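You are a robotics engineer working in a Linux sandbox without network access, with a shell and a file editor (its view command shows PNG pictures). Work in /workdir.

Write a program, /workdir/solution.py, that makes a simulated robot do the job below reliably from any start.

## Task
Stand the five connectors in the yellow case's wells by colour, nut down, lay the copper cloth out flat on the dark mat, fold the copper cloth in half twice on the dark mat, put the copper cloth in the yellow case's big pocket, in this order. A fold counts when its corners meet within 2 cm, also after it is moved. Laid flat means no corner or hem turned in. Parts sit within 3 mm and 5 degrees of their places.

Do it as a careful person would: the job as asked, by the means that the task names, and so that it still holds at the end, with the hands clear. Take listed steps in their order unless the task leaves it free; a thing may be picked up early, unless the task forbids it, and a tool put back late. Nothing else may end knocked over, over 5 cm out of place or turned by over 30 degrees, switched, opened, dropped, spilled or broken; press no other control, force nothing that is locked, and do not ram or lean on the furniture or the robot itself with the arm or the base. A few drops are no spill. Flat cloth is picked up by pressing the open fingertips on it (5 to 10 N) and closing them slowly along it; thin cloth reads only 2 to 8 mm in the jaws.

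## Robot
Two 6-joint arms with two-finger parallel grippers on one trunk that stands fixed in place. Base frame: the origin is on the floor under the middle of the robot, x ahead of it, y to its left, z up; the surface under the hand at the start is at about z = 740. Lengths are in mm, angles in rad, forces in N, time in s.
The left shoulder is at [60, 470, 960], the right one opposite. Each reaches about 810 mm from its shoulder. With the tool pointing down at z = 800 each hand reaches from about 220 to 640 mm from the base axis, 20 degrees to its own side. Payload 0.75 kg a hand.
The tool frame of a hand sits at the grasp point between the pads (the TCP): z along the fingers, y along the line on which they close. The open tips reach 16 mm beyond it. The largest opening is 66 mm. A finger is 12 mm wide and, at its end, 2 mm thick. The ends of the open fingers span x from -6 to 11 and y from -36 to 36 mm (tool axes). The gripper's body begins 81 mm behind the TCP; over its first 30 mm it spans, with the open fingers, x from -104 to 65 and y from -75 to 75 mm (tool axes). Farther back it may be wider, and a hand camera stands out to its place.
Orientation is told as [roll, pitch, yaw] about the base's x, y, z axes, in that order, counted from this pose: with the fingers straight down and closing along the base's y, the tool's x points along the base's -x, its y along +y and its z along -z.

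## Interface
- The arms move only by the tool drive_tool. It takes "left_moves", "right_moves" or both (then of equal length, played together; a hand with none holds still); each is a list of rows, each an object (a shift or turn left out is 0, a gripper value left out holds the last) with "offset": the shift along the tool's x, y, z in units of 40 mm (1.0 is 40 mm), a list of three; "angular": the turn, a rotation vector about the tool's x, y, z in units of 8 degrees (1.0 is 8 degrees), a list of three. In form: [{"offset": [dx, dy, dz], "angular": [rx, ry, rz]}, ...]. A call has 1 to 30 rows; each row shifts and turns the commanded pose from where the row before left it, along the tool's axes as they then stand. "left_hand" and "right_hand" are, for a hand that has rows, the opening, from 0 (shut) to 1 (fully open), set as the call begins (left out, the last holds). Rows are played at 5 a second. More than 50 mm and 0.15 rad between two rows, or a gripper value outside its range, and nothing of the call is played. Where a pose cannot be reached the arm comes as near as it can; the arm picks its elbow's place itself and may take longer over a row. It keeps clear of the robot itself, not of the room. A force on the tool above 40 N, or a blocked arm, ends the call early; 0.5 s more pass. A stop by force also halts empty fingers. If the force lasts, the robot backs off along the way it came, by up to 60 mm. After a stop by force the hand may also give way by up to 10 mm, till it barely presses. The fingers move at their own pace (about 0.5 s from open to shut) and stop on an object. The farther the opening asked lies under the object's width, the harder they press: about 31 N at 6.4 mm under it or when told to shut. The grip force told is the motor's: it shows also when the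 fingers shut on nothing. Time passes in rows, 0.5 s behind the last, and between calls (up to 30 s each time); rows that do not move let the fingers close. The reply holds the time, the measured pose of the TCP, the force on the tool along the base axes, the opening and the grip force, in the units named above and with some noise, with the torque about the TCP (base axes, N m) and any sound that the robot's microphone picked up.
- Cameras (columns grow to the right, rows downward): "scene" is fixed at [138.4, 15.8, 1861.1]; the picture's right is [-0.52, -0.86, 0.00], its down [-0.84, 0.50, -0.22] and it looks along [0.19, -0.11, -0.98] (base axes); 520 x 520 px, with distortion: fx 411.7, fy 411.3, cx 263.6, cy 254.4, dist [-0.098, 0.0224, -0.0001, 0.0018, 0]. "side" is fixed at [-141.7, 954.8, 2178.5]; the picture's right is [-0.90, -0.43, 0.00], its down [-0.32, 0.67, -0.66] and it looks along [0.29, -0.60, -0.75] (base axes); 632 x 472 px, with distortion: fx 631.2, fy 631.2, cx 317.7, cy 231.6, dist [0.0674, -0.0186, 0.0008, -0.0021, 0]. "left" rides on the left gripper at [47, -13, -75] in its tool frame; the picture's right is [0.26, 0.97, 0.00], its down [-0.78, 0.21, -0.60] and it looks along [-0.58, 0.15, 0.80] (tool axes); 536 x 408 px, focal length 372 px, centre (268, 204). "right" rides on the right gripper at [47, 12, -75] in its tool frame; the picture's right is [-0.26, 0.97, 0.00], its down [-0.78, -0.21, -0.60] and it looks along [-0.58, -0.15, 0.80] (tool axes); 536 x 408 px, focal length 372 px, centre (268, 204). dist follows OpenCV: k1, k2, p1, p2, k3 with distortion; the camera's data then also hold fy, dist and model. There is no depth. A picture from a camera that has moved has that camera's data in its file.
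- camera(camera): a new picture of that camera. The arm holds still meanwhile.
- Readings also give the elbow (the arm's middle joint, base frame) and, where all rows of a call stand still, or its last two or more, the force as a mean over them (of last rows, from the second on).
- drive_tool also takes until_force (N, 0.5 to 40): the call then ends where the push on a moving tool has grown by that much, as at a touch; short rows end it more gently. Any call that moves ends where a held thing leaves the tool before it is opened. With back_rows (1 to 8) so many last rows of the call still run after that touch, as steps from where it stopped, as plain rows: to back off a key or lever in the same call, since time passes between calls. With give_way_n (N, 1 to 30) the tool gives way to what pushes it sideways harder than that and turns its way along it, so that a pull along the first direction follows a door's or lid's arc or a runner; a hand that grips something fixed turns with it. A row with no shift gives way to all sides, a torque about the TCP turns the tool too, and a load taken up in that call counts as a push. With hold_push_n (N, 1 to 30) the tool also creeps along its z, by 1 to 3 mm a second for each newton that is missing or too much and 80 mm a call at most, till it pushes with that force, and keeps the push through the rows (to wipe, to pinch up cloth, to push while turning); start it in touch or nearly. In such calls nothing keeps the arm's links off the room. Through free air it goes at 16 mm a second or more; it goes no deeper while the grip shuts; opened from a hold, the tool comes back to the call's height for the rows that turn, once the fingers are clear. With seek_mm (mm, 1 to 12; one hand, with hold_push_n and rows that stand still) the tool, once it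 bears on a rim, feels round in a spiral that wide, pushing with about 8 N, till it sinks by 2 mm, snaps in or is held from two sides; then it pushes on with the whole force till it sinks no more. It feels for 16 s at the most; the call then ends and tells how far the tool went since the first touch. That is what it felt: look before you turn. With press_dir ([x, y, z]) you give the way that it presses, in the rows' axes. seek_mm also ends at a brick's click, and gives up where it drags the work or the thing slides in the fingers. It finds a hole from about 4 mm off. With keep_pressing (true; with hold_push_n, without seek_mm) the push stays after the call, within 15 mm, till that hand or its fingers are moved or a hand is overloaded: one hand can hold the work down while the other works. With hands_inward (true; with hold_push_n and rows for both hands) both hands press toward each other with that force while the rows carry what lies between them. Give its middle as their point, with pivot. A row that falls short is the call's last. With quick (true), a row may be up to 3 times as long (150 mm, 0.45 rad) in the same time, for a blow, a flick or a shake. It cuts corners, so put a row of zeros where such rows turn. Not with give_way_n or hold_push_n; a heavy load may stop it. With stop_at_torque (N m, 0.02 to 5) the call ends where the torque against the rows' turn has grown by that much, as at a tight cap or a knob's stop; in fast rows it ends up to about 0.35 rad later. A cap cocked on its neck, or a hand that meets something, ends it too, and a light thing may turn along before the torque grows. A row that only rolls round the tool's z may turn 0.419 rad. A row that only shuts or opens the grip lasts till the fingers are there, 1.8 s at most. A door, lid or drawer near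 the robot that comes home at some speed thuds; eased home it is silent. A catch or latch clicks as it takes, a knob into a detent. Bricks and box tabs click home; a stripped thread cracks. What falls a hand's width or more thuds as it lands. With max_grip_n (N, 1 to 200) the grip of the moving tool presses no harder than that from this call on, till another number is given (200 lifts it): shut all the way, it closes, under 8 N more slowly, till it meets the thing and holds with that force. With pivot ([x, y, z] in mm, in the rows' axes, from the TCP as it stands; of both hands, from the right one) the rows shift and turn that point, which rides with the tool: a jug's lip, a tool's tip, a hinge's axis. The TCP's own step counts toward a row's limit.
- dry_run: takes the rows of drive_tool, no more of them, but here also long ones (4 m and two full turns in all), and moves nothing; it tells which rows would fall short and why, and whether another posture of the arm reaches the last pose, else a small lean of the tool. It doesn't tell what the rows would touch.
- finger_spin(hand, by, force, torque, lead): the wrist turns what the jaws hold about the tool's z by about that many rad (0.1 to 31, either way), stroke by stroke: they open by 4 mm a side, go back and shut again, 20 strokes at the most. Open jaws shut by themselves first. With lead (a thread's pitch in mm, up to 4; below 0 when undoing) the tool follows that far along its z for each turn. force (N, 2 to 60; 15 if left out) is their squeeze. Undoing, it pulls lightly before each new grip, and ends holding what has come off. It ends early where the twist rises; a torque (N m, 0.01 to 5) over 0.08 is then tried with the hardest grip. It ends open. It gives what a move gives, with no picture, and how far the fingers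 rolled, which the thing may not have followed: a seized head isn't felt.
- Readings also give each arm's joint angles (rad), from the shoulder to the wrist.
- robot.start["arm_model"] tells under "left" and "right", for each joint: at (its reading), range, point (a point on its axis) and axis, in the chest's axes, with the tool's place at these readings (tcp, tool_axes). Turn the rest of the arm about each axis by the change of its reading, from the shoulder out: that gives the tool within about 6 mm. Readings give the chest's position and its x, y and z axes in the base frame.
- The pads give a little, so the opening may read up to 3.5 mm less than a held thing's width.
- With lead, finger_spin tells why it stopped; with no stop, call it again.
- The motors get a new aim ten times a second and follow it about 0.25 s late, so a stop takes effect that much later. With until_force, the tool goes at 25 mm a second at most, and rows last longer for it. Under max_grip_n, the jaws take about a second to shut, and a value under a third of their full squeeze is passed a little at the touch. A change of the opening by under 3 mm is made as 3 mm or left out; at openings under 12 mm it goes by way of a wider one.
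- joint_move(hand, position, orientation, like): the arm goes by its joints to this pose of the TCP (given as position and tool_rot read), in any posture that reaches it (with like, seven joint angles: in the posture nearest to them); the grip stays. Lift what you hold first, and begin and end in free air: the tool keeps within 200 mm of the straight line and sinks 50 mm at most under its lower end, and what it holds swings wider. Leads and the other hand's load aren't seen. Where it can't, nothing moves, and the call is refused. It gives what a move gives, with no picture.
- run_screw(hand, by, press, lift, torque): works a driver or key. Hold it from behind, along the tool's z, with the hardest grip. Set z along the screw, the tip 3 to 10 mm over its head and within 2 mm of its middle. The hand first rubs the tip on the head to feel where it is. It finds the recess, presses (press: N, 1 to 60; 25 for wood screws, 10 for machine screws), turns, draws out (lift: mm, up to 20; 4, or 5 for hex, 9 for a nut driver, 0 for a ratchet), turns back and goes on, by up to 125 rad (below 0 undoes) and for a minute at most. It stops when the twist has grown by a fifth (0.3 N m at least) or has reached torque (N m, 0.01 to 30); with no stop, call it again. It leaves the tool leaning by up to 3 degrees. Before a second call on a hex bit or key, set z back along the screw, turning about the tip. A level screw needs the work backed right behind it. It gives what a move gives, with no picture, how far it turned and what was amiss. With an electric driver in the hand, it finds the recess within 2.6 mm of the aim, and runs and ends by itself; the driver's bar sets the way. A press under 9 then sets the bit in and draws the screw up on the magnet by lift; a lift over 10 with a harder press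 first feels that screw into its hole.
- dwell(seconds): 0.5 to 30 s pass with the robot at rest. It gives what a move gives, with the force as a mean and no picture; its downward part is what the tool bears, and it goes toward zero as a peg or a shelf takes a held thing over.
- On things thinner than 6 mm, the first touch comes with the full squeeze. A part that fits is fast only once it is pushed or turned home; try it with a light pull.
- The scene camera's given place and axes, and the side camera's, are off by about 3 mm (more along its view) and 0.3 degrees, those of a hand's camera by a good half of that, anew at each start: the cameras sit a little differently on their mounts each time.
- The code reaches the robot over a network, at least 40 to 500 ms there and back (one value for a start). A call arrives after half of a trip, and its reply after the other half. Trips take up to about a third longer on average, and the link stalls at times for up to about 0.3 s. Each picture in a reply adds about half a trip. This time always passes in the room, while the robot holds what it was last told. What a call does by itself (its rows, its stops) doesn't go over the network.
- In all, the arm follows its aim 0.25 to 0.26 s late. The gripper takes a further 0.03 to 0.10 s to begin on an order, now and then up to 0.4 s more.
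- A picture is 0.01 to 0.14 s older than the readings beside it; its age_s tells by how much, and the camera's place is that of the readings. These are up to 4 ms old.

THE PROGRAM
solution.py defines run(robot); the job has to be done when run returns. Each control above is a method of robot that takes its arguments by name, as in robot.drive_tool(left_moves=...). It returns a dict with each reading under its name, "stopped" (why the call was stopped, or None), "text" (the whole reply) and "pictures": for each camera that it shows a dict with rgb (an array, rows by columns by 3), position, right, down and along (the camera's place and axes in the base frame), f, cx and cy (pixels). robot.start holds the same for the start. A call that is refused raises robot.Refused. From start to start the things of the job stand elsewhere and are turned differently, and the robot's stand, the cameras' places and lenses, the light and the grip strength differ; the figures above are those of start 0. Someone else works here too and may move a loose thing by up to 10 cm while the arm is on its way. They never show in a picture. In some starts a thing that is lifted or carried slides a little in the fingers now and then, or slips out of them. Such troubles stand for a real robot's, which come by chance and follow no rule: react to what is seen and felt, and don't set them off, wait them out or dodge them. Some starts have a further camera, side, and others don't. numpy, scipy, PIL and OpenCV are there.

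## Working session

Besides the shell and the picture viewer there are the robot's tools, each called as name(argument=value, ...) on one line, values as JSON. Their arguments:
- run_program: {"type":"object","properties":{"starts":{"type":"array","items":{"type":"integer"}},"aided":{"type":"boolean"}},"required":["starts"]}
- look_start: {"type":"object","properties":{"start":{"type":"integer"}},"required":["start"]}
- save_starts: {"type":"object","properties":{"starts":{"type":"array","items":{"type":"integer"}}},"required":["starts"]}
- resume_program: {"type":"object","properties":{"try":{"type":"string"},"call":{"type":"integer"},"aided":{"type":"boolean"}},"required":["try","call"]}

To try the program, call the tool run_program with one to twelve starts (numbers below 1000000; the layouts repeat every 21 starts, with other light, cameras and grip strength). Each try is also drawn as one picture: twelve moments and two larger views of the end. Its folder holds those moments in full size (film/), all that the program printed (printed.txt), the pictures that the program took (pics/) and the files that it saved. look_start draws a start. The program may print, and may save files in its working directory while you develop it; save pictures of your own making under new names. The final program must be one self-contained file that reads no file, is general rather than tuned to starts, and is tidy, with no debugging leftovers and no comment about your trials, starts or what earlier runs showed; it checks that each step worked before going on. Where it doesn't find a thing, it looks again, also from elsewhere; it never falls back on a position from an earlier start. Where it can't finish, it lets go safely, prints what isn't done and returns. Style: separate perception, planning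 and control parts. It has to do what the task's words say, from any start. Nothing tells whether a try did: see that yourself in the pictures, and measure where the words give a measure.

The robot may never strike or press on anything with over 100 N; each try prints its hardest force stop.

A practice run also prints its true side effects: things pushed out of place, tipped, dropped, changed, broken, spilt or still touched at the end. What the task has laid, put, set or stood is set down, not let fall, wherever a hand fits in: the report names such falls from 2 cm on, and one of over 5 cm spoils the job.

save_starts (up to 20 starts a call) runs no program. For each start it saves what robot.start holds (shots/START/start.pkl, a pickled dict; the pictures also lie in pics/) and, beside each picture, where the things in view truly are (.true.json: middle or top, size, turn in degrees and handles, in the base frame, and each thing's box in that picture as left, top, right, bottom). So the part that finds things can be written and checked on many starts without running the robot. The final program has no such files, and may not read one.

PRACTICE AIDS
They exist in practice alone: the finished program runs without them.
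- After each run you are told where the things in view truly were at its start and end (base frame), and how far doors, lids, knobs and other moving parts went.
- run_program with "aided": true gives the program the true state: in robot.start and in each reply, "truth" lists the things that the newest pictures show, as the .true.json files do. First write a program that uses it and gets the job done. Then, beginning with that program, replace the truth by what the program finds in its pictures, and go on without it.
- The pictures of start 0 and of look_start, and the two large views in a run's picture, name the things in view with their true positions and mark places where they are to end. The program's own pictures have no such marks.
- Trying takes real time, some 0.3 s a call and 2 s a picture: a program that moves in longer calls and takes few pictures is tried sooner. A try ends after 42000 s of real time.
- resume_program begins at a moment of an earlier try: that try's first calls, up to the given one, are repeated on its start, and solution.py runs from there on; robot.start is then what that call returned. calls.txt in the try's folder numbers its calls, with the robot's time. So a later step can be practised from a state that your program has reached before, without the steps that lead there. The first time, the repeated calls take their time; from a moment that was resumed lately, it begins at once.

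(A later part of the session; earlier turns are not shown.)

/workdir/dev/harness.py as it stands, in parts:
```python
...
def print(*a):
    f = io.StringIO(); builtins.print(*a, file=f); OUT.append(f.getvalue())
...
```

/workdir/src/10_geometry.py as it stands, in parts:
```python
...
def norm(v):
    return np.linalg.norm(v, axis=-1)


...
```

```bash
cd /workdir; diff old/src_055/80_cloth.py src/80_cloth.py; diff old/src_055/40_planning.py src/40_planning.py; cat dev/c7.py dev/e41.py dev/harness.py
```

```text
3,5c3,6
< # Pinches, one after another till one holds: opening, depth inside the tip, push, tilt.
< ONE_LAYER = [(38, 12, 5, 1.5 * DEG), (46, 16, 5, 1.5 * DEG), (56, 21, 6, 1 * DEG)]
< FOUR_LAYERS = [(48, 11, 5, 6 * DEG), (60, 18, 6, 6 * DEG)]
---
> # ======================================================================================
> # Control: the cloth
> # ======================================================================================
> 
9d9
< RIDGE_GAP = 42.0
12a13,45
> class Pinch:
>     """A way to pinch up an edge: the inner finger stands on cloth of that bulk, the outer one sweeps the mat.
> 
>     depth is how far the middle between the open fingers lies inside the edge.
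>     """
> 
>     def __init__(self, gap, depth, push, bulk=0.0, most_tilt=0.0):
>         self.gap, self.depth, self.push, self.bulk, self.most_tilt = gap, depth, push, bulk, most_tilt
> 
>     def tilt(self, gap):
>         """The tilt that keeps the outer finger down at that opening."""
>         return min(np.arcsin(min(1.0, self.bulk / max(gap, 1.0))), self.most_tilt) + 1.5 * DEG
> 
>     def sweep(self, gap, outer, count):
>         """Rows that keep the inner fingertip still while the fingers close. outer: the sign of the way outward."""
>         def about_inner(opening):
>             return frame(np.eye(3), (0, -outer * opening / 2, TIP))
> 
>         frames = [np.eye(4)]
>         for k in range(1, count + 1):
>             opening = max(0.0, gap - 2 * SLOW_JAW_STEP * k)
>             roll = twist(np.r_[outer * (self.tilt(opening) - self.tilt(gap)), 0, 0, 0, 0, 0])
>             frames.append(about_inner(gap + 6) @ roll @ np.linalg.inv(about_inner(opening)))
>         return [twist_of(np.linalg.inv(a) @ b) for a, b in zip(frames, frames[1:])]
> 
> 
> # Pinches that are tried one after another till one holds.
> ONE_LAYER = [Pinch(38, 12, 5), Pinch(46, 16, 5), Pinch(56, 21, 6)]
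> TWO_LAYERS = [Pinch(44, 8, 7, 4.0, 0.4), Pinch(52, 11, 8, 4.0, 0.4)]
> FOUR_LAYERS = [Pinch(48, 11, 6, 6.5, 0.33), Pinch(60, 18, 7, 6.5, 0.33)]
> RIDGES = [(42, 7), (46, 8.5)]
> 
> 
82,84c115,117
<     def pinch_poses(self, spots, depth, tilt):
<         return in_reach({hand: pinch_pose(self.arms[hand], tip.flat(), self.floor(hand, tip.xy), depth, tilt)
<                          for hand, tip in spots.items()})
---
>     def pinch_poses(self, spots, pinch):
>         return in_reach({hand: pinch_pose(self.arms[hand], tip.flat(), self.floor(hand, tip.xy) + pinch.bulk / 2,
>                                           pinch.depth, pinch.tilt(pinch.gap)) for hand, tip in spots.items()})
102c135
<         for gap, depth, push, tilt in pinches:
---
>         for pinch in pinches:
105,106c138,139
<                 spots.update(self.locate(seeking, self.pinch_poses(seeking, depth, tilt)))
<             poses = self.pinch_poses({hand: spots[hand] for hand in waiting}, depth, tilt)
---
>                 spots.update(self.locate(seeking, self.pinch_poses(seeking, pinch)))
>             poses = self.pinch_poses({hand: spots[hand] for hand in waiting}, pinch)
113,115c146,148
<             self.touch_down(poses, gap, push)
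<             self.held.update({hand: Hold(self.rig.pose(hand), gap, spots[hand].flat()) for hand in waiting})
<             self.shut(waiting, push, gather=True)
---
>             self.touch_down(poses, pinch.gap, pinch.push)
>             self.held.update({hand: Hold(self.rig.pose(hand), pinch.gap, spots[hand].flat()) for hand in waiting})
>             self.shut(waiting, pinch.push, pinch)
121,123c154,155
<     def ridge_poses(self, spots, leans):
<         return in_reach({hand: ridge_pose(self.arms[hand], spot, self.floor(hand, spot.xy), leans.get(hand, 0.0))
<                          for hand, spot in spots.items()})
---
>     def ridge_poses(self, spots):
>         return in_reach({hand: ridge_pose(self.arms[hand], spot, self.floor(hand, spot.xy)) for hand, spot in spots.items()})
125c157
<     def take_ridges(self, spots, leans):
---
>     def take_ridges(self, spots):
128,129c160,161
<         for gap, push in ((RIDGE_GAP, 5), (RIDGE_GAP + 10, 7)):
<             poses = self.ridge_poses({hand: spots[hand] for hand in waiting}, leans)
---
>         for gap, push in RIDGES:
>             poses = self.ridge_poses({hand: spots[hand] for hand in waiting})
163,164c195,196
<     def shut(self, hands, push, gather=False):
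<         """Closes slowly. To gather, the hand moves so that its inner finger stands still."""
---
>     def shut(self, hands, push, pinch=None):
>         """Closes slowly; with the hands at rest, or moving as a pinch at an edge calls for."""
166,170c198,201
<         rows = {}
<         for hand in hands:
<             inward = -gather * np.sign(self.rig.tool(hand)[:2, 1] @ self.held[hand].outer)
<             runs = 3 + np.minimum(SLOW_JAW_STEP * np.arange(1, count + 1), self.rig.gap(hand) / 2)
<             rows[hand] = [np.r_[0, 0, 0, 0, inward * step, 0] for step in np.diff(runs, prepend=0)]
---
>         rows = dict.fromkeys(hands, [np.zeros(6)] * count)
>         for hand in hands if pinch else []:
>             outer = np.sign(self.rig.tool(hand)[:2, 1] @ self.held[hand].outer)
>             rows[hand] = pinch.sweep(self.rig.gap(hand), outer, count)
229,230c260,261
<         self.hover({hand: backed(self.ridge_poses(spots, {})[hand], 60)})
<         self.take_ridges(spots, {})
---
>         self.hover({hand: backed(self.ridge_poses(spots)[hand], 60)})
>         self.take_ridges(spots)
245c276
<         neighbours = [tip for tip in shape.tips() if abs(norm(tip.xy - corner.xy) - CLOTH_SIDE) < 35
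---
>         neighbours = [tip for tip in shape.tips() if -55 < norm(tip.xy - corner.xy) - CLOTH_SIDE < 35
303,311c334,354
<     def brush(self, shape):
<         """One hand holds the cloth down; the other passes outward just above it and turns a flap back."""
<         dent = shape.dents(0.0)[0]
<         hand, other = HANDS if dent.xy[1] > shape.middle[1] else HANDS[::-1]
<         arm = self.arms[hand]
<         yaw = arm.bearing(dent.xy) + wrap(heading(dent.outward) - arm.bearing(dent.xy), np.pi)
< 
<         def over(run):
<             return arm.reaching(dent.xy + run * dent.outward, self.floor(hand) + 5, yaw)
---
>     def iron(self, shape):
>         """Strokes all corners flat, and whatever else is turned in."""
>         corners = shape.frame()
>         dents = [dent.xy + dent.flaw * dent.outward for dent in shape.dents(MOST_DENT)]
>         ends = [*corners, *(xy for xy in dents if norm(corners - xy).min() > 45)]
>         for hand, other in (HANDS, HANDS[::-1]):
>             pin = shape.middle + (0, 72 * SIDE[other])
>             self.pin_down(other, pin)
>             for end in (xy for xy in ends if SIDE[hand] * (xy[1] - shape.middle[1]) > 0):
>                 self.stroke(hand, Tip(end, end - pin), 48 + max(0.0, shape.beyond(end)))
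> 
>     def pin_down(self, hand, xy):
>         """Presses the cloth to the mat there with one hand, while the other one makes room."""
>         other = HANDS[1 - HANDS.index(hand)]
>         pin = self.arms[hand].reaching(xy, self.floor(hand), self.arms[hand].bearing(xy))
>         aside = (xy[0] - 60, xy[1] + 260 * SIDE[other])
>         waiting = self.arms[other].reaching(aside, self.floor(other) + 70, self.arms[other].bearing(aside))
>         lifted = {hand: self.lift_off([hand], 45 * (self.tips(hand)[2] < 850))[hand] for hand in HANDS}
>         self.move([lifted, {hand: raised(pin, 50), other: waiting}], pace=40, gaps=dict.fromkeys(HANDS, 8))
>         self.rig.descend({hand: pin}, [25, 10, 0])
>         self.rig.still([hand], 4, hold_push_n=8, keep_pressing=True)
313,322c356,365
<         spot = shape.middle - 45 * unit(dent.xy - shape.middle) + (0, 40 * SIDE[other])
<         pin = self.arms[other].reaching(spot, self.floor(other), self.arms[other].bearing(spot))
<         runs = np.linspace(-dent.flaw - 25, dent.flaw + 8, 4)
<         self.hover({hand: raised(over(runs[0] - 12), 55), other: raised(pin, 55)})
<         self.rig.descend({hand: over(runs[0] - 12), other: pin}, [40, 25, 10], gaps=dict.fromkeys(HANDS, 0))
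<         self.rig.still([other], 4, hold_push_n=4, keep_pressing=True)
<         self.rig.descend({hand: over(runs[0] - 6)}, [3])
<         for run in runs:
<             self.rig.descend({hand: over(run)}, [0])
<         self.move([{hand: raised(over(runs[-1]), 55), other: raised(pin, 55)}], pace=15)
---
>     def stroke(self, hand, end, length):
>         """Draws the fingertips lightly over the cloth, outward and past that end."""
>         arm = self.arms[hand]
>         yaw = arm.bearing(end.xy) + wrap(heading(end.outward) - arm.bearing(end.xy), np.pi / 2)
>         start, finish = (arm.reaching(end.inside(depth).xy, self.floor(hand) + 1, yaw) for depth in (length, -16))
>         self.move([{hand: raised(start, 45)}], pace=35)
>         self.rig.descend({hand: start}, [22, 10, 1])
>         self.rig.still([hand], 3, hold_push_n=3)
>         self.rig.slide(hand, start, finish, 3)
>         self.move([self.lift_off([hand], 45)], pace=25)
333c376,377
<     DRAPE = [(215, 172, 0.0), (185, 140, 0.0), (130, 112, 0.0), (65, 70, 0.3), (15, 30, 0.8), (0, 12, 1.0)]
---
>     DRAPE = [(202, 164, 0.0), (182, 140, 0.0), (130, 112, 0.0), (65, 70, 0.3), (15, 30, 0.8), (0, 12, 1.0)]
>     BITE = 10.0
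335,336c379
<     APART = {"left": 0.69, "right": 0.12}
<     PEEL, BITE = 12.0, 7.0
---
>     LEANING_BACK = np.array([0.65, 0.0])
338,339c381,383
<     def find_hems(self, hems, leans):
<         self.hover({hand: backed(p, 42) for hand, p in self.ridge_poses(hems, leans).items()})
---
>     def find_hems(self, hems, poses):
>         """The hems as the hands' cameras show them from over these poses."""
>         self.hover({hand: backed(p, 42) for hand, p in poses.items()})
354c398
<             shift = run * trailing + aside * np.clip((run - 140) / 75, 0, 1) * left_of(trailing)
---
>             shift = run * trailing + aside * np.clip((run - 130) / 70, 0, 1) * left_of(trailing)
362a407,411
>     def take_hems(self, hems):
>         """Pinches a ridge that runs in from each hem."""
>         found = self.find_hems(hems, self.ridge_poses(hems))
>         self.take_ridges({hand: hem.inside(self.BITE) for hand, hem in found.items()})
> 
364c413
<         """The first fold: its crease comes to lie across the mat, toward the robot."""
---
>         """The first fold: its crease comes to lie across the mat, away from the robot."""
366,367c415
<         hems = self.find_hems({"left": left, "right": right}, {})
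<         self.take_ridges({hand: hem.inside(10) for hand, hem in hems.items()}, {})
---
>         self.take_hems({"left": left, "right": right})
370,384c418
<         self.drape({hand: middle + (0, SIDE[hand] * half) for hand in HANDS}, way(0.0), dict.fromkeys(HANDS, (0.4, 0)))
< 
<     def bare_lower_hem(self, hem):
<         """Slides the upper layer back till the lower one's hem lies bare. Gives that hem."""
<         hem = self.find_hems({"right": hem}, self.APART)["right"]
<         for _ in range(3):
<             poses = self.ridge_poses({"right": hem.inside(20)}, self.APART)
<             self.rig.descend(poses, [30, 20], backed)
<             self.touch_down(poses, RIDGE_GAP, 5)
<             self.rig.slide("right", -self.PEEL * hem.outward, 5)
<             self.move([self.lift_off(["right"], 45)], pace=45)
<             before, hem = hem, self.find_hems({"right": hem}, self.APART)["right"]
<             if (before.xy - hem.xy) @ hem.outward < self.PEEL - self.BITE + 1:
<                 break
<         return hem
---
>         self.drape({hand: middle + (0, SIDE[hand] * half) for hand in HANDS}, way(np.pi), dict.fromkeys(HANDS, (-0.3, 0)))
387c421,425
<         """The second fold: its crease comes to lie toward the case."""
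---
>         """The second fold: its crease comes to lie toward the case.
> 
>         The near hand sweeps up both open hems. It holds them across the crease, so the half
>         that ends up below has to be longer by a finger's width.
>         """
389,390c427,431
<         hems = self.find_hems({"left": near, "right": self.bare_lower_hem(far)}, self.APART)
<         self.take_ridges({hand: hem.inside(self.BITE) for hand, hem in hems.items()}, self.APART)
---
>         hem = {"left": near.shifted(-FINGER_HALF * left_of(near.outward))}
>         self.take(self.find_hems(hem, self.pinch_poses(hem, TWO_LAYERS[0])), TWO_LAYERS, aimed=False)
>         self.held["left"].lean = self.LEANING_BACK
>         self.move([self.station({"left": self.tips("left")[:2]}, 5, {"left": 0.0}, {"left": self.LEANING_BACK})], pace=12)
>         self.take_hems({"right": far})
393,394c434
<         self.drape({"left": end, "right": end + (span, 0)}, way(np.pi / 2),
<                    {"left": (-0.2, 0), "right": (0, 0.4)}, end[0] - 328)
---
>         self.drape({"left": end, "right": end + (span, 0)}, way(np.pi / 2), {"left": (0, 0), "right": (0, 0.4)}, end[0] - 352)
72c72
< def pinch_pose(arm, tip, z, depth, tilt=0.0, liked_lean=0.0):
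---
> def pinch_pose(arm, tip, z, depth, tilt=0.0):
84c84
<         for lean in sorted(np.arange(-0.36, 0.76, 0.03), key=lambda lean: abs(lean - liked_lean)):
---
>         for lean in sorted(np.arange(-0.36, 0.76, 0.03), key=abs):
92c92
< def ridge_pose(arm, spot, z, liked_lean=0.0):
---
> def ridge_pose(arm, spot, z):
94c94
<     return pinch_pose(arm, Tip(spot.xy, left_of(spot.outward)), z, 0.0, 0.0, liked_lean)
---
>     return pinch_pose(arm, Tip(spot.xy, left_of(spot.outward)), z, 0.0)
131a132,134
> MOST_DENT = 13.0
> 
> 
139c142
<     return np.array([326.0, np.clip(-20, mat[1] - 34, mat[1] + 34)])
---
>     return np.array([469.0, np.clip(-20, mat[1] - 34, mat[1] + 34)])
171c174
<     return np.array([np.clip(entry[0] - CLOTH_SIDE / 4 - 0.3 * (y - entry[1]), 330, 400), y])
---
>     return np.array([np.clip(entry[0] - 49 - 0.3 * (y - entry[1]), 352, 400), y])

def I(a): return str(np.rint(a).astype(int).tolist()).replace(' ','')
def F1(a): return str(np.round(np.asarray(a,float),1).tolist()).replace(' ','')
def _fmt(a):
    if isinstance(a,Tip): return 'Tip(%s,%d,f%.0f)'%(I(a.xy),heading(a.outward)/DEG,a.flaw)
    if isinstance(a,Connector): return a.name
    if isinstance(a,dict): return '{'+' '.join(k[0]+':'+_fmt(v) for k,v in a.items())+'}'
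    if isinstance(a,(Shape,list)) or callable(a): return ''
    if isinstance(a,np.ndarray): return I(a)
    return '%.2f'%a if isinstance(a,float) else str(a)
SUM=[]; LIMIT=[1e9]
class TimeUp(Exception): pass
def _wrap(cls,name,after=None,short=None,before=None):
    f=getattr(cls,name)
    def g(self,*a,**k):
        if short:
            if self.rig.readings['clock']>LIMIT[0]: raise TimeUp
            print('[%d] %s t=%d'%(NCALL[0],name.upper(),self.rig.readings['clock']),*[_fmt(x) for x in a]); SUM.append(short+(a[0].name[0] if a and isinstance(a[0],Connector) else ''))
        if before: before(self,*a,**k)
        try: r=f(self,*a,**k)
        except Setback as e:
            if short and not hasattr(e,'told'): print('   [%d] SETBACK'%NCALL[0],e); SUM.append('!'); e.told=1
            raise
        if after: after(self,r,*a,**k)
        return r
    g.__name__=name
    setattr(cls,name,g)
def corners_now(job):
    t=cloth_truth(job)
    return np.array(t['own_corners'],float) if t else None
def meet(c,strip):
    D=norm(c[:,None]-c[None]); return np.sort(D,1)[:,1].max() if strip else D.max()
def _shape(self,shape):
    t=cloth_truth(self.job); F=shape.frame()
    c=np.array(t['own_corners']) if t else np.zeros((4,3))
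    print('[%d] SHAPE %.3f/%s'%(NCALL[0],shape.share,t and t['lies_open']),'true',I(c))
    last=[s for s in ['x']+SUM if s[0] in 'DSLBFWGx'][-1]
    if shape.share>.68 or last[0] in 'FW': print('      frame',I(F),I(side_lengths(F)),[_fmt(d) for d in shape.dents(8)])
    SUM.append('%d'%(100*t['lies_open']) if t else '?')
    if last[0] in 'FW' and t:
        m=meet(c,t['lies_open']>.4); print('      MEET %.0f'%m,'beyond %.0f'%beyond_pocket(shape,self.job.case) if last=='W' else ''); SUM.append('(%.0f)'%m)
def _touch(self,r,poses,gap,push):
    print('   [%d] touch %d'%(NCALL[0],gap),*['%s miss%s at%s yaw %.0f lean %.0f'%(h[0],I((self.rig.pose(h)-p)[:3]),I(self.tips(h)[:2]),p[3]/DEG,norm(p[4:])/DEG) for h,p in poses.items()])
def _shut(self,r,hands,push,*a,**k):
    c=''
    if isinstance(self,Folding):
        for h in hands: self.rig.look(h); c=corners_now(self.job)
    print('   [%d] gaps'%NCALL[0],[self.rig.gap(h) for h in hands],'at',[I(self.tips(h)-(0,0,744))+I(self.rig.pose(h)[4:]/DEG) for h in hands],'' if c is None or len(c)==0 else I(c))
def _take(self,r,*a,**k): print('   took',_fmt(r))
def _loc(self,r,spots,poses): print('   located',*['%s%s rise %.0f'%(h[0],I(r[h].xy-spots[h].xy),r[h].rise) for h in r])
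def _hems(self,r,hems,poses): c=corners_now(self.job); print('   [%d] hems'%NCALL[0],*[h[0]+I(r[h].xy-hems[h].xy) for h in r],'' if c is None else I(c))
def _prerel(self,poses,*a,**k):
    if isinstance(self,Folding):
        self.rig.look('left' if 'left' in poses else 'scene'); c=corners_now(self.job); print('   [%d] low'%NCALL[0],[I(self.tips(h)-(0,0,744)) for h in poses],'' if c is None else I(c))
_slide=Rig.slide
def slide(self,hand,start,finish,push):
    a=self.pose(hand)-start; _slide(self,hand,start,finish,push); print('   [%d] slid'%NCALL[0],hand[0],I(finish[:2]),'miss',I(a[:3]),I((self.pose(hand)-finish)[:3]))
Rig.slide=slide
_wrap(Handling,'locate',_loc); _wrap(Folding,'find_hems',_hems); _wrap(Handling,'release',before=_prerel)
_wrap(Handling,'shape',_shape); _wrap(Handling,'touch_down',_touch); _wrap(Handling,'shut',_shut); _wrap(Handling,'take',_take)
for n,s in (('open_out','O'),('lay_again','A'),('draw_out','D'),('lay_triangle','S'),('lay_by_edge','L'),('iron','B'),('fetch','G')): _wrap(Spreading,n,short=s)
for n,s in (('halve','F1'),('quarter','F2'),('stow','W')): _wrap(Folding,n,short=s)

def true_conn(job,c):
    for t in job.rig.readings.get('truth') or []:
        if t['name'].startswith(c.name): return t
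def _round(self,r): print('   [%d] loose'%NCALL[0],{k:(I(w[:3,3]),'up' if w[2,2]>.9 else int(heading(-w[:2,2])/DEG),round(float(s),2)) for k,(w,s) in self.loose.items()},'seated',sorted(self.seated))
def _picked(self,r,c,gap,plan): p=self.rig.pose('right'); print('   [%d] picked'%NCALL[0],I(p[:3]),I(p[3:]/DEG),'gap',self.rig.gap('right'),'held',F1(self.held[:3,3]))
def _aim(self,r,c): print('   [%d] aim held'%NCALL[0],F1(self.held[:3,3]),I(self.held[:2,2]/DEG),'case',F1(self.job.case[:2]),'depth %.0f'%self.depth())
def _line(self,r,c,yaw): print('   [%d] mouth'%NCALL[0],F1((self.rig.pose('right')-r)[:3]),'yaw',int(yaw/DEG))
def _press(self,r): print('   [%d] pressed depth %.1f'%(NCALL[0],self.depth())); SUM.extend(['p']*(not r))
def _carried(self,r,c,goal): print('   [%d] carried, low %.0f'%(NCALL[0],self.lowest(c,self.rig.pose('right'))))
def _seat(self,r,c): t=true_conn(self.job,c); print('   truth',t and (t['centre'],t.get('foot_top_z')),'well',I(self.well(c)))
_wrap(Seating,'look_round',_round); _wrap(Seating,'pick_up',_picked); _wrap(Seating,'aim',_aim); _wrap(Seating,'line_up',_line); _wrap(Seating,'press_home',_press); _wrap(Seating,'carry',_carried)
_wrap(Seating,'seat',_seat,short='s'); _wrap(Seating,'stand_up',short='u'); _wrap(Seating,'set_down',short='d')
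def closeups(self,shape):
    last=[s for s in ['x']+SUM if s[0] in 'DSLBFWGx'][-1]
    if last[0] not in 'FW' or SUM[-3]=='!' or not .2<shape.share<.6: return
    F=shape.frame()
    spots={'left':F[3],'right':F[0]} if last=='F1' else {'left':F[3]} if last=='F2' else {'right':F[3]}
    try:
        self.move([{h:self.arms[h].reaching(xy+(8,0),815,self.arms[h].bearing(xy)) for h,xy in spots.items()}],pace=45,rest=1,gaps=dict.fromkeys(spots,FULL_GAP))
        for h in spots: self.rig.look(h)
        print('   [%d] closeup'%NCALL[0])
    except Setback as e: print('closeup',e)
    self.job.park(*spots)
_wrap(Handling,'shape',closeups)
def experiment(job):
    LIMIT[0]=760
    try:
        job.survey(); print('mat',job.mat,'case',job.case)
        while True:
            P=Packing(job); SUM.append('END%d t%d|'%(P.run(),job.rig.readings['clock']))
            if job.rig.readings['clock']>620: break
            try: P.spreading.fetch(Shape.seen_in(next(job.overviews())))
            except Setback: P.spreading.let_go()
    except TimeUp: SUM.append('TIME')
    finally: builtins.print(*SUM,'t%d'%job.rig.readings['clock'])


# ---- development harness
import pickle, base64, zlib, traceback
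np.set_printoptions(suppress=True, precision=2, linewidth=200)
import builtins, io
OUT = []
def print(*a):
    f = io.StringIO(); builtins.print(*a, file=f); OUT.append(f.getvalue())
VIEWS = []; NCALL = [0]; CHECK = {}
_call, _look = Rig.call, Rig.look
def call(self, control, **a):
    r = _call(self, control, **a); NCALL[0] += 1
    if r.get("stopped"): print("  [%d] stopped:" % NCALL[0], r["stopped"])
    odd = [l for l in r.get("text", "").split("\n") if l != "taken" and not any(l.startswith(k) for k in ("clock", "left_", "right_", "chest", "left joints allow", "right joints allow"))]
    if odd: print("  [%d] text:" % NCALL[0], odd)
    snapshot(); return r
def look(self, camera):
    v = _look(self, camera)
    VIEWS.append(dict(call=NCALL[0], camera=camera, frame=v.frame, tool=v.tool, joints=v.joints, tone=v.tone, gap=getattr(v, 'gap', None), truth=self.readings.get("truth"),
                      poses={h: self.pose(h) for h in HANDS}, gaps={h: self.gap(h) for h in HANDS}))
    return v
Rig.call, Rig.look = call, look
JOB = [None]; FROM = [None]
def snapshot():
    j = JOB[0]
    if j is None: return
    r = j.rig
    CHECK[NCALL[0]] = pickle.dumps(dict(job={k: v for k, v in j.__dict__.items() if isinstance(v, (np.ndarray, int, float, str, bool, tuple, type(None)))},
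        rig={k: v for k, v in r.__dict__.items() if k not in ("robot", "arms", "aims")}, errors={h: r.arms[h].errors for h in HANDS}))
def cloth_truth(j):
    for t in j.rig.readings.get("truth") or []:
        if t["name"] == "copper cloth": return t
def tell(j, tag=""):
    t = cloth_truth(j)
    print("[%d] %s" % (NCALL[0], tag), "t=%.0f" % j.rig.readings["clock"], "gaps", j.rig.gap("left"), j.rig.gap("right"),
          t and (np.array(t["own_corners"]).astype(int).tolist(), t["lies_open"], t["top_z"]))
class _Start:
    def __init__(s, r): s.start = r
def run(robot):
    if STATES:
        sts = [(k, pickle.loads(zlib.decompress(base64.b64decode(v)))) for k, v in STATES.items()]
        key, st = min(sts, key=lambda s: abs(s[1]["rig"]["readings"]["clock"] - robot.start["clock"]) + 50 * np.abs(np.subtract(s[1]["rig"]["readings"]["left_joint angles"], robot.start["left_joint angles"])).sum())
        STATE_CALL = key[1]; FROM[0] = key; print("resumed", key, st["rig"]["readings"]["clock"], robot.start["clock"])
        job = Job(_Start(st["rig"]["readings"])); job.rig.robot = robot; job.rig.fixed_cameras = ['scene']
        job.__dict__.update(st["job"]); job.rig.__dict__.update(st["rig"]); NCALL[0] = STATE_CALL
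        for h in HANDS: job.rig.arms[h].errors = st["errors"][h]
    else:
        job = Job(robot)
    JOB[0] = job
    try:
        experiment(job)
    except Exception:
        builtins.print('EXCEPTION')
        print("".join(l for l in traceback.format_exc().splitlines(True) if "^^" not in l and "~~" not in l)[-600:])
    finally:
        pickle.dump(dict(views=VIEWS, check=CHECK), open("log.pkl", "wb"))
        open("log.txt", "w").write("".join(OUT))
```

```bash
cd /workdir; cat dev/t37.py; cat dev/t44.py; cat dev/t41.py; cat dev/build.py; cat dev/lib.py
```

```text
exec(open('t22.py').read().split("for mat,a in")[0])
lib.hem_near=lambda v,s,z:s
def _slide(s,h,a,b,push): s.glide({h:[b]})
FakeRig.slide=_slide
def _drive(s,rows,**k):
    for h in rows:
        T=frame_of(s.P[h])
        for r in rows[h]: assert norm(r[:3])<.15,r; T=T@twist(r)
        s.glide({h:[pose_of(T,s.P[h][3])]})
FakeRig.drive=_drive
FakeRig.gap=lambda s,h:s.G.get(h,2.)
_td=Handling.touch_down
def td(self,poses,gap,push): _td(self,poses,gap,push); self.rig.G=dict.fromkeys(poses,gap)
Handling.touch_down=td
def still(s,*a,**k): s.G={} if k.get('max_grip_n') else s.G
FakeRig.still=still; FakeRig.G={}
for mat,a in (((430,-30),0),((480,-80),3),((480,20),-3),((430,20),0),((480,-30),0),((430,-80),0)):
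    j=Job.__new__(Job); j.rig=FakeRig(); j.mat=np.r_[mat,0.]; j.case=j.rig.case=j.mat+(5,-345,0); j.touch=np.array([2.,2.]); c=cloth_place(j.mat)
    j.find_landmarks=lambda:None
    F=Folding(j); S=Spreading(j); sq=rect(c,322,322,a)
    for name,f in (('B',lambda:S.iron(sq)),('F1',lambda:F.halve(sq)),('F2',lambda:(F.quarter(rect(strip_place(j.mat)-(68,0),163,324,0)),j.park(*HANDS))),('W',lambda:F.stow(rect(packet_place(j.case)+(50,62),163,163,a))),
        ('G',lambda:S.fetch(rect(j.case[:2]+(30,0),150,150,20))),('H',lambda:S.fetch(rect((500,-100),150,150,20)))):
        j.rig.P=dict(PARK); j.rig.log=[]; j.rig.q={}; F.held={}
        try: f()
        except Setback as e: print('SETBACK',e)
        L=j.rig.log
        if L: print(mat,a,name,'room',min(l[0] for l in L),'bad',sum(l[1] for l in L),'jump',max(l[2] for l in L),'posts',min(l[3] for l in L))
        if name+'%d%d'%mat in sys.argv[1:]:
            for l in L: print('    ',str(l).replace(' ',''))
import re,glob,sys,numpy as np
for f in sorted(sum((glob.glob('/workdir/runs/%s_*/log.txt'%p) for p in sys.argv[1:]),[])):
    last=None; out=[]
    for l in open(f):
        m=re.match(r'\[\d+\] (LAY_BY_EDGE|IRON|BRUSH|HALVE|QUARTER|STOW|OPEN_OUT|FETCH)',l)
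        if m: last=m.group(1)[0]+(l.split()[-1].replace('-1','o').replace('1','s') if m.group(1)[0]=='L' else '')
        m=re.match(r'\[\d+\] SHAPE ([\d.]+)/\S+ true (\S+)',l)
        if m and float(m.group(1))>.9 and last and last[0] in 'LIB':
            c=np.array(eval(m.group(2))); mid=c.mean(0)
            o=[int(np.argmax((c[:,:2]-mid[:2])@d)) for d in ((-1,1),(-1,-1),(1,1),(1,-1))]
            out.append('%s[%s]'%(last,' '.join('%s%d'%('*'*(k%2),c[k,2]-743) for k in o)))
    print(f.split('/')[-2][-2:],*out)
from lib import *
# t41.py run:call,call ... picture sheet over runs
ims=[]
for a in sys.argv[2:]:
    r,cs=a.split(':'); cs=[int(c) for c in cs.split(',')]
    r=r if '_' in r else sorted(glob.glob('/workdir/runs/*_start'+r))[-1].split('/')[-1]
    for v in views(r,lambda d:d['call'] in cs):
        ims.append(txt(cv2.resize(np.clip(v.rgb*1.4,0,255).astype(np.uint8),None,fx=.8,fy=.8,interpolation=cv2.INTER_AREA)[:330],'%s %s%d'%(r.split('start')[1],v.camera[0],v.call)))
sheet(ims,int(sys.argv[1]))
import sys,glob,pickle,base64,zlib
# build.py a.py,b.py [run call]...
src=''.join(open(f).read() for f in sorted(glob.glob('/workdir/src/*.py')))
if len(sys.argv)>1:
    st={}
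    for run,c in zip(sys.argv[2::2],sys.argv[3::2]):
        st[run,int(c)]=base64.b64encode(zlib.compress(pickle.load(open(f'/workdir/runs/{run}/log.pkl','rb'))['check'][int(c)])).decode()
    src+=open('/workdir/dev/harness.py').read()+f'\nSTATES={st!r}\n'+''.join(open(f).read() for f in sys.argv[1].split(','))
compile(src,'solution.py','exec')
open('/workdir/solution.py','w').write(src)
import glob,json,pickle,time,sys,os
exec(''.join(open(f).read() for f in sorted(glob.glob('/workdir/src/*.py'))))
from u import truth
np.set_printoptions(suppress=True,precision=2,linewidth=200)
def views(run,only=None):
    run='/workdir/runs/'+run; V=pickle.load(open(run+'/log.pkl','rb'))['views']
    fs=[f for f in sorted(glob.glob(run+'/pics/*.png'),key=lambda f:int(os.path.basename(f).split('_')[0])) if not os.path.basename(f).startswith('000')][-len(V):]
    out=[]
    for f,d in zip(fs,V):
        assert d['camera'] in f,(f,d['camera'])
        if only and not only(d): continue
        p=json.load(open(f[:-4]+'.json')); p['rgb']=cv2.imread(f)[:,:,::-1]; v=View(p,d['tone']); v.frame=d['frame']; v.tool=d['tool']; v.joints=d['joints']; v.gap=d['gap']; v.info=d; v.file=f; v.call=d['call']; v.camera=d['camera']; out.append(v)
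    return out
def state(run,call):
    return pickle.loads(pickle.load(open('/workdir/runs/'+run+'/log.pkl','rb'))['check'][call])
def sheet(ims,cols,name='a'):
    ims=[i if i.ndim==3 else np.dstack([i]*3) for i in ims]; ims=[np.clip(i,0,255).astype(np.uint8) for i in ims]
    H=max(i.shape[0] for i in ims)+2;W=max(i.shape[1] for i in ims)+2
    ims=[np.pad(i,((0,H-i.shape[0]),(0,W-i.shape[1]),(0,0))) for i in ims]
    while len(ims)%cols: ims.append(np.zeros((H,W,3),np.uint8))
    cv2.imwrite(f'/workdir/pics/{name}.png',np.vstack([np.hstack(ims[i:i+cols]) for i in range(0,len(ims),cols)])[:,:,::-1])
def txt(im,s,xy=(3,13)):
    im=np.ascontiguousarray(np.clip(im,0,255).astype(np.uint8)); cv2.putText(im,str(s),xy,0,.45,(255,255,0),1); return im
def ortho(v,plan,z=742):
    return v.sample(v.rgb,v.project(at_height(plan.xy,z)))
def up(im): return np.ascontiguousarray(np.swapaxes(im,0,1)[::-1,::-1])
PAL=np.array([(70,80,100),(150,110,60),(230,200,0),(255,0,0),(255,130,0),(0,60,255),(0,200,0),(255,160,170),(255,255,255),(0,0,0),(90,0,90)],np.uint8)
def crop(im,px,r,s=1):
    o=cv2.getRectSubPix(np.clip(im,0,255).astype(np.uint8),(2*r,2*r),tuple(float(a) for a in px)); return cv2.resize(o,None,fx=s,fy=s,interpolation=cv2.INTER_NEAREST)
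def overlay(v,o,r=75,s=3,centre=None):
    px=v.project(o.points); c=np.rint(px.mean(0) if centre is None else centre); im=crop(v.rgb*1.4,c-.5,r,s); ok=o.agreeing(v)
    for p,k in zip(px,ok): cv2.circle(im,tuple(np.rint((p-c+r+.5)*s-.5).astype(int)),1,(0,255,255) if k else (255,0,255),-1)
    return im
```

```bash
cd /workdir; for d in runs/055_start*; do echo $d; tail -2 $d/printed.txt | head -2; done; for d in runs/056_start*; do echo $d; tail -2 $d/printed.txt; done
```

```text
runs/055_start24
sw sb so ! sr sg so LEFT[] t372| 17 O D 39 S 45 ! 45 O D 47 ! 47 O D 51 S 51 L 100 B 99 B 100 A L 96 B 97 B 95 F1 51 (5) F2 27 (65) O D 24 ! 25 O TIME t1012
runs/055_start25
sw sb so sr sg LEFT[] t291| 24 O D 40 S 45 L ! 27 O D 24 ! 28 O D 52 S 48 L 34 O D 28 S 39 L 99 A L 97 B 98 F1 50 (23) F2 ! 50 (22) F2 ! 51 (22) F2 ! 51 (24) TIME t1010
runs/055_start26
sw sb so sr sg LEFT[] t276| 19 O D 33 S 46 L 98 F1 50 (10) F2 ! 50 (13) F2 ! 49 (16) F2 26 (18) W 26 (19) END1 t616
runs/055_start27
sw sb so sr sg LEFT[] t333| 21 O D 47 S 45 L 85 A L 85 A L 95 A L 98 B 98 B 100 A L 100 B 100 B 100 A L 94 A L 98 B 98 B 98 TIME t1014
runs/055_start28
sw sb so sr sg LEFT[] t295| 19 O D 38 S 44 L 99 A L 100 B 100 B 100 F1 53 (20) F2 32 (162) O D 45 S 50 L 89 A L 97 A L 97 A L 98 F1 52 (5) TIME t1012
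runs/055_start29
sw ! sb so sr sg uw ! uw ! LEFT['white'] t427| 20 O D 30 S 34 ! 41 O D 51 S 54 L 100 B 100 B 100 A L 95 A L 100 B 100 F1 49 (13) F2 24 (24) W 25 (22) END1 t992
runs/055_start30
sw sb ! so ! sr sg ! so LEFT[] t343| 23 O D 40 S 44 L 99 B 100 F1 50 (18) F2 ! 50 (19) F2 ! 50 (19) F2 ! 50 (23) F2 ! 50 (23) F2 ! 45 (14) O D 32 S 26 ! 26 O D 42 S 61 L 99 F1 50 (6) TIME t1025
runs/055_start31
sw sb so sr sg LEFT[] t327| 21 O D 46 S 48 L 88 A L 99 F1 49 (8) F2 25 (25) W 26 (43) END1 t748
runs/055_start32
sw sb so sr sg ! LEFT[] t329| 22 O D 41 S 45 ! 46 O D 49 S 64 L 93 A L 94 B 98 F1 52 (13) F2 30 (95) O D 23 ! 24 O D 35 S 49 ! 49 O D 44 S 52 TIME t1021
runs/055_start33
sw sb so ! sr sg uo do uo ! uo ! uo ! uo ! uo ! LEFT['orange'] t592| 21 O D 37 S 40 L 97 A L 97 F1 51 (36) F2 26 (54) O D 23 ! 24 O TIME t1011
runs/055_start34
sw sb so sr sg LEFT[] t318| 22 O D 33 S 43 L 49 O ! 49 O D 43 S 49 L 82 A L 98 B 99 B 97 A L 97 B 98 B 95 A L 99 B 97 B 96 A TIME t1010
runs/055_start35
sw ! sb so sr sg uw ! LEFT[] t404| 19 O D 44 S 48 L 96 F1 53 (34) F2 ! 53 (34) F2 27 (49) W 28 (54) END1 t729
runs/056_start36
19 O D 36 S 48 L 91 A L 98 B 96 F1 51 (15) F2 26 (65) G 14 O D 15 ! 25 O D 28 S 53 L 96 B 94 F1 50 (9) F2 28 (90) TIME t807
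runs/056_start37
19 O D 36 S 34 ! 34 O D 35 S 60 L 97 B 96 A L 95 B 93 B 96 A L 98 A L 99 TIME t773
runs/056_start38
19 O D 43 S 46 L 96 A L 99 B 98 F1 51 (18) F2 28 (105) G 18 O D 37 S 48 L 64 O ! 64 G 17 O TIME t764
runs/056_start39
21 O D 37 S 34 L 92 A L 97 B 98 F1 51 (11) F2 28 (112) G 16 O D 46 S 38 L 96 B 97 TIME t766
runs/056_start40
18 O ! 19 O D 38 S 32 ! 32 G 21 O D 38 S 46 L 98 B 95 F1 49 (12) G 18 O D 34 S 48 L 97 B 96 TIME t818
runs/056_start41
21 O D 40 S 40 L 98 A L 95 A L 92 A L 99 B 95 F1 50 (14) F2 27 (40) W 27 (38) END1 t596| G 19 O D 44 S 44 TIME t765
runs/056_start42
19 O D 36 S 45 L 90 A L 96 A L 97 B 94 B 96 F1 51 (19) F2 26 (37) W 27 (31) END1 t658| t658
runs/056_start43
21 O D 36 S 42 L 98 B 94 F1 51 (26) F2 25 (37) W 27 (35) END1 t418| G 21 O D 28 S 30 ! 31 O D 30 S 26 ! 27 G 20 O D 31 S 36 TIME t781
runs/056_start44
23 O D 28 S 45 L 50 O D 35 S 47 L 46 G 19 O D 26 ! 27 O D 39 S 48 L 94 A L 97 A L 96 B 94 F1 51 (10) F2 26 (50) TIME t811
runs/056_start45
17 O D 46 S 33 ! 33 O D 34 S 49 L 94 A L 100 B 100 F1 52 (16) F2 31 (94) G 16 O D 40 S 63 L 100 B 97 TIME t794
runs/056_start46
24 O D 41 S 54 L 70 A L 91 A L 100 B 92 B 93 A L 100 B 96 F1 50 (18) F2 26 (103) G 17 O D 41 TIME t773
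runs/056_start47
19 O D 38 S 50 L 97 A L 97 B 94 B 95 F1 50 (8) F2 28 (145) G 14 O D 17 ! 19 O D 36 S 48 L 98 A TIME t770
```

```bash
cd /workdir/dev; python3 t44.py 055 056; cat > t45.py <<'E'
import re,glob,sys,numpy as np
for f in sorted(sum((glob.glob('/workdir/runs/%s_*/log.txt'%p) for p in sys.argv[1:]),[])):
    L=open(f).read().split('\n'); c=None
    for i,l in enumerate(L):
        m=re.match(r'\[\d+\] SHAPE ([\d.]+)/\S+ true (\S+)',l)
        if m: c=np.array(eval(m.group(2))); fr=None
        m=re.match(r'\s+frame (\S+)',l)
        if m: fr=np.array(eval(m.group(1)))
        if 'LAY_AGAIN' in l:
            loc=[x for x in L[i:i+8] if 'located' in x]; took=[x for x in L[i:i+14] if 'took' in x]
            if not loc or not took: continue
            r=re.findall(r'rise (\d+)',loc[0]); t=re.findall(r'Tip\((\[[^\]]*\])',took[0])
            out=[]
            for rr,tt in zip(r,t):
                xy=np.array(eval(tt)); k=np.argmin(np.linalg.norm(c[:,:2]-xy,axis=1)); q=np.linalg.norm(fr-xy,axis=1).min()
                out.append('%s rise %s/%d off %d in %d/%d'%('*' if k%2 else ' ',rr,c[k,2]-743,np.linalg.norm(c[k,:2]-xy),q,np.linalg.norm(fr-c[k,:2],axis=1).min()))
            print(f.split('/')[-2][-2:],' | '.join(out))
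E
python3 t45.py 055 056
```

```text
24 Ls[0 *6 *9 0] B[0 *3 *9 0] B[0 *2 *9 0] Lo[*0 30 0 *7] B[*0 30 0 *1] B[*0 20 0 *0]
25 Ls[*5 0 4 *0] Lo[27 *8 *9 0] B[21 *8 *0 0]
26 Ls[*0 10 6 *0]
27 Lo[*12 11 -2 *0] Ls[*0 15 0 *0] B[*0 15 0 *0] B[*0 13 0 *0] Ls[*0 10 0 *0] B[*0 10 0 *0] B[*0 10 0 *0] Lo[7 *16 *11 0] Lo[*12 18 0 *0] B[*4 16 0 *0] B[*1 15 0 *0]
28 Ls[*0 4 0 *0] Lo[13 *16 *17 0] B[13 *14 *17 0] B[13 *14 *15 0] Ls[1 *5 *0 0] Ls[3 *17 *0 2] Lo[*14 -2 0 *12] Lo[14 *0 *0 5]
29 Ls[3 *13 *13 0] B[2 *3 *12 0] B[2 *0 *12 1] Lo[*6 2 0 *3] Lo[2 *9 *12 0] B[1 *9 *11 0]
30 Ls[*0 3 6 *20] B[*0 1 5 *15] Ls[0 *14 *0 1]
31 Ls[*5 1 9 *11] Lo[3 *0 *0 0]
32 Ls[6 *4 *0 0] Lo[*10 28 8 *0] B[*10 22 10 *0]
33 Ls[*10 10 3 *0] Lo[9 *2 *0 0]
34 Lo[13 *0 *0 4] B[12 *0 *0 5] B[12 *0 *0 5] Lo[*9 0 0 *13] B[*9 0 0 *8] B[*9 0 0 *8] Ls[*9 0 0 *19] B[*10 0 0 *12] B[*3 0 0 *16]
35 Ls[*4 7 4 *0]
36 Ls[*3 7 0 *0] Lo[14 *11 *0 8] I[8 *11 *0 5] Ls[9 *10 *0 0] I[5 *8 *0 0]
37 Ls[0 *4 *0 0] I[0 *5 *0 0] Lo[*12 5 9 *1] I[*11 1 9 *0] I[*11 1 9 *0] Lo[0 *10 *-2 0] Lo[*19 9 6 *0]
38 Ls[*0 8 0 *0] Lo[10 *13 *11 0] I[6 *15 *11 0]
39 Ls[*11 0 0 *0] Lo[6 *11 *0 0] I[0 *9 *0 0] Ls[12 *9 *0 0] I[2 *6 *0 0]
40 Ls[1 *0 *0 0] I[0 *0 *0 0] Ls[12 *0 *7 0] I[0 *0 *5 0]
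41 Ls[*2 14 0 *0] Lo[0 *13 *6 0] Lo[*5 8 3 *0] Lo[3 *11 *0 6] I[3 *11 *0 6]
42 Ls[*5 0 1 *7] Lo[6 *0 *0 1] Lo[*14 9 5 *0] I[*15 0 3 *1] I[*13 0 5 *1]
43 Ls[*11 0 0 *0] I[*11 2 0 *0]
44 Ls[*19 5 15 *11] Ls[*30 12 -1 *11] Lo[1 *12 *0 0] I[0 *5 *0 0]
45 Ls[1 *0 *0 3] Lo[*16 0 0 *10] I[*15 0 0 *10] Ls[22 *0 *6 2] I[7 *0 *0 5]
46 Lo[30 *1 *0 2] Lo[*15 0 0 *0] I[*11 0 0 *0] I[*8 0 0 *0] Ls[*10 0 0 *0] I[*8 0 0 *0]
47 Ls[*12 7 9 *0] Lo[0 *12 *0 0] I[0 *7 *0 0] I[0 *7 *0 0] Ls[*0 11 1 *21]
24 * rise 8/9 off 3 in 7/10 |   rise 0/0 off 7 in 3/8
25   rise 3/4 off 2 in 4/5 | * rise 2/0 off 2 in 10/10
27   rise 13/1 off 42 in 52/86 | * rise 0/0 off 16 in 23/28
27 * rise 3/11 off 9 in 18/21 |   rise 5/0 off 2 in 13/12
27 * rise 0/12 off 5 in 13/9 |   rise 5/11 off 2 in 14/12
27 * rise 0/0 off 1 in 12/13 |   rise 0/13 off 6 in 9/5
27   rise 0/0 off 0 in 3/3 | * rise 4/0 off 16 in 22/28
27 * rise 11/11 off 5 in 18/17 |   rise 0/0 off 13 in 14/24
28   rise 0/0 off 7 in 3/10 | * rise 0/0 off 6 in 5/11
28   rise 0/1 off 6 in 8/3 | * rise 7/5 off 5 in 4/4
28 * rise 0/0 off 7 in 8/13 |   rise 4/2 off 5 in 14/19
28   rise 0/0 off 6 in 5/7 | * rise 0/12 off 10 in 5/14
29 * rise 8/12 off 7 in 16/24 |   rise 2/1 off 3 in 5/8
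29   rise 2/0 off 5 in 6/7 | * rise 2/3 off 3 in 11/13
31   rise 11/9 off 4 in 7/3 | * rise 3/11 off 8 in 17/17
32 * rise 0/0 off 7 in 10/9 |   rise 0/0 off 3 in 5/6
33   rise 3/3 off 2 in 7/9 | * rise 0/0 off 2 in 6/8
34   rise 0/-1 off 5 in 4/1 | * rise 15/17 off 2 in 49/48
34 * rise 0/0 off 6 in 10/5 |   rise 4/5 off 4 in 4/5
34 * rise 0/9 off 8 in 15/22 |   rise 0/0 off 3 in 3/3
34   rise 0/0 off 5 in 3/5 | * rise 14/16 off 8 in 23/24
36   rise 0/0 off 1 in 9/8 | * rise 2/0 off 1 in 5/6
37 * rise 0/0 off 4 in 5/3 |   rise 0/0 off 4 in 8/11
37   rise 8/9 off 3 in 10/8 | * rise 0/0 off 3 in 5/8
37 * rise 0/-2 off 5 in 5/1 |   rise 2/0 off 5 in 5/1
38   rise 0/0 off 2 in 7/5 | * rise 0/0 off 3 in 4/6
39   rise 0/0 off 3 in 10/8 | * rise 0/0 off 2 in 21/20
41   rise 2/0 off 4 in 7/3 | * rise 0/0 off 3 in 6/3
41 * rise 3/6 off 3 in 13/12 |   rise 0/0 off 3 in 6/3
41   rise 1/3 off 3 in 5/6 | * rise 1/0 off 3 in 7/4
42   rise 0/1 off 5 in 7/3 | * rise 6/7 off 1 in 33/32
42 * rise 0/0 off 4 in 8/4 |   rise 3/1 off 2 in 5/4
44 * rise 13/19 off 25 in 42/60 |   rise 0/5 off 1 in 2/3
44   rise 0/-1 off 2 in 5/6 | * rise 14/11 off 8 in 14/14
45 * rise 0/0 off 2 in 11/9 |   rise 5/3 off 2 in 8/8
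46   rise 0/0 off 4 in 10/11 | * rise 10/0 off 15 in 24/38
46 * rise 0/0 off 4 in 10/11 |   rise 2/2 off 4 in 1/4
46 * rise 0/8 off 6 in 12/6 |   rise 0/0 off 2 in 3/3
47   rise 10/9 off 5 in 7/5 | * rise 0/0 off 7 in 5/4
47   rise 0/1 off 6 in 3/4 | * rise 14/21 off 3 in 17/18
```

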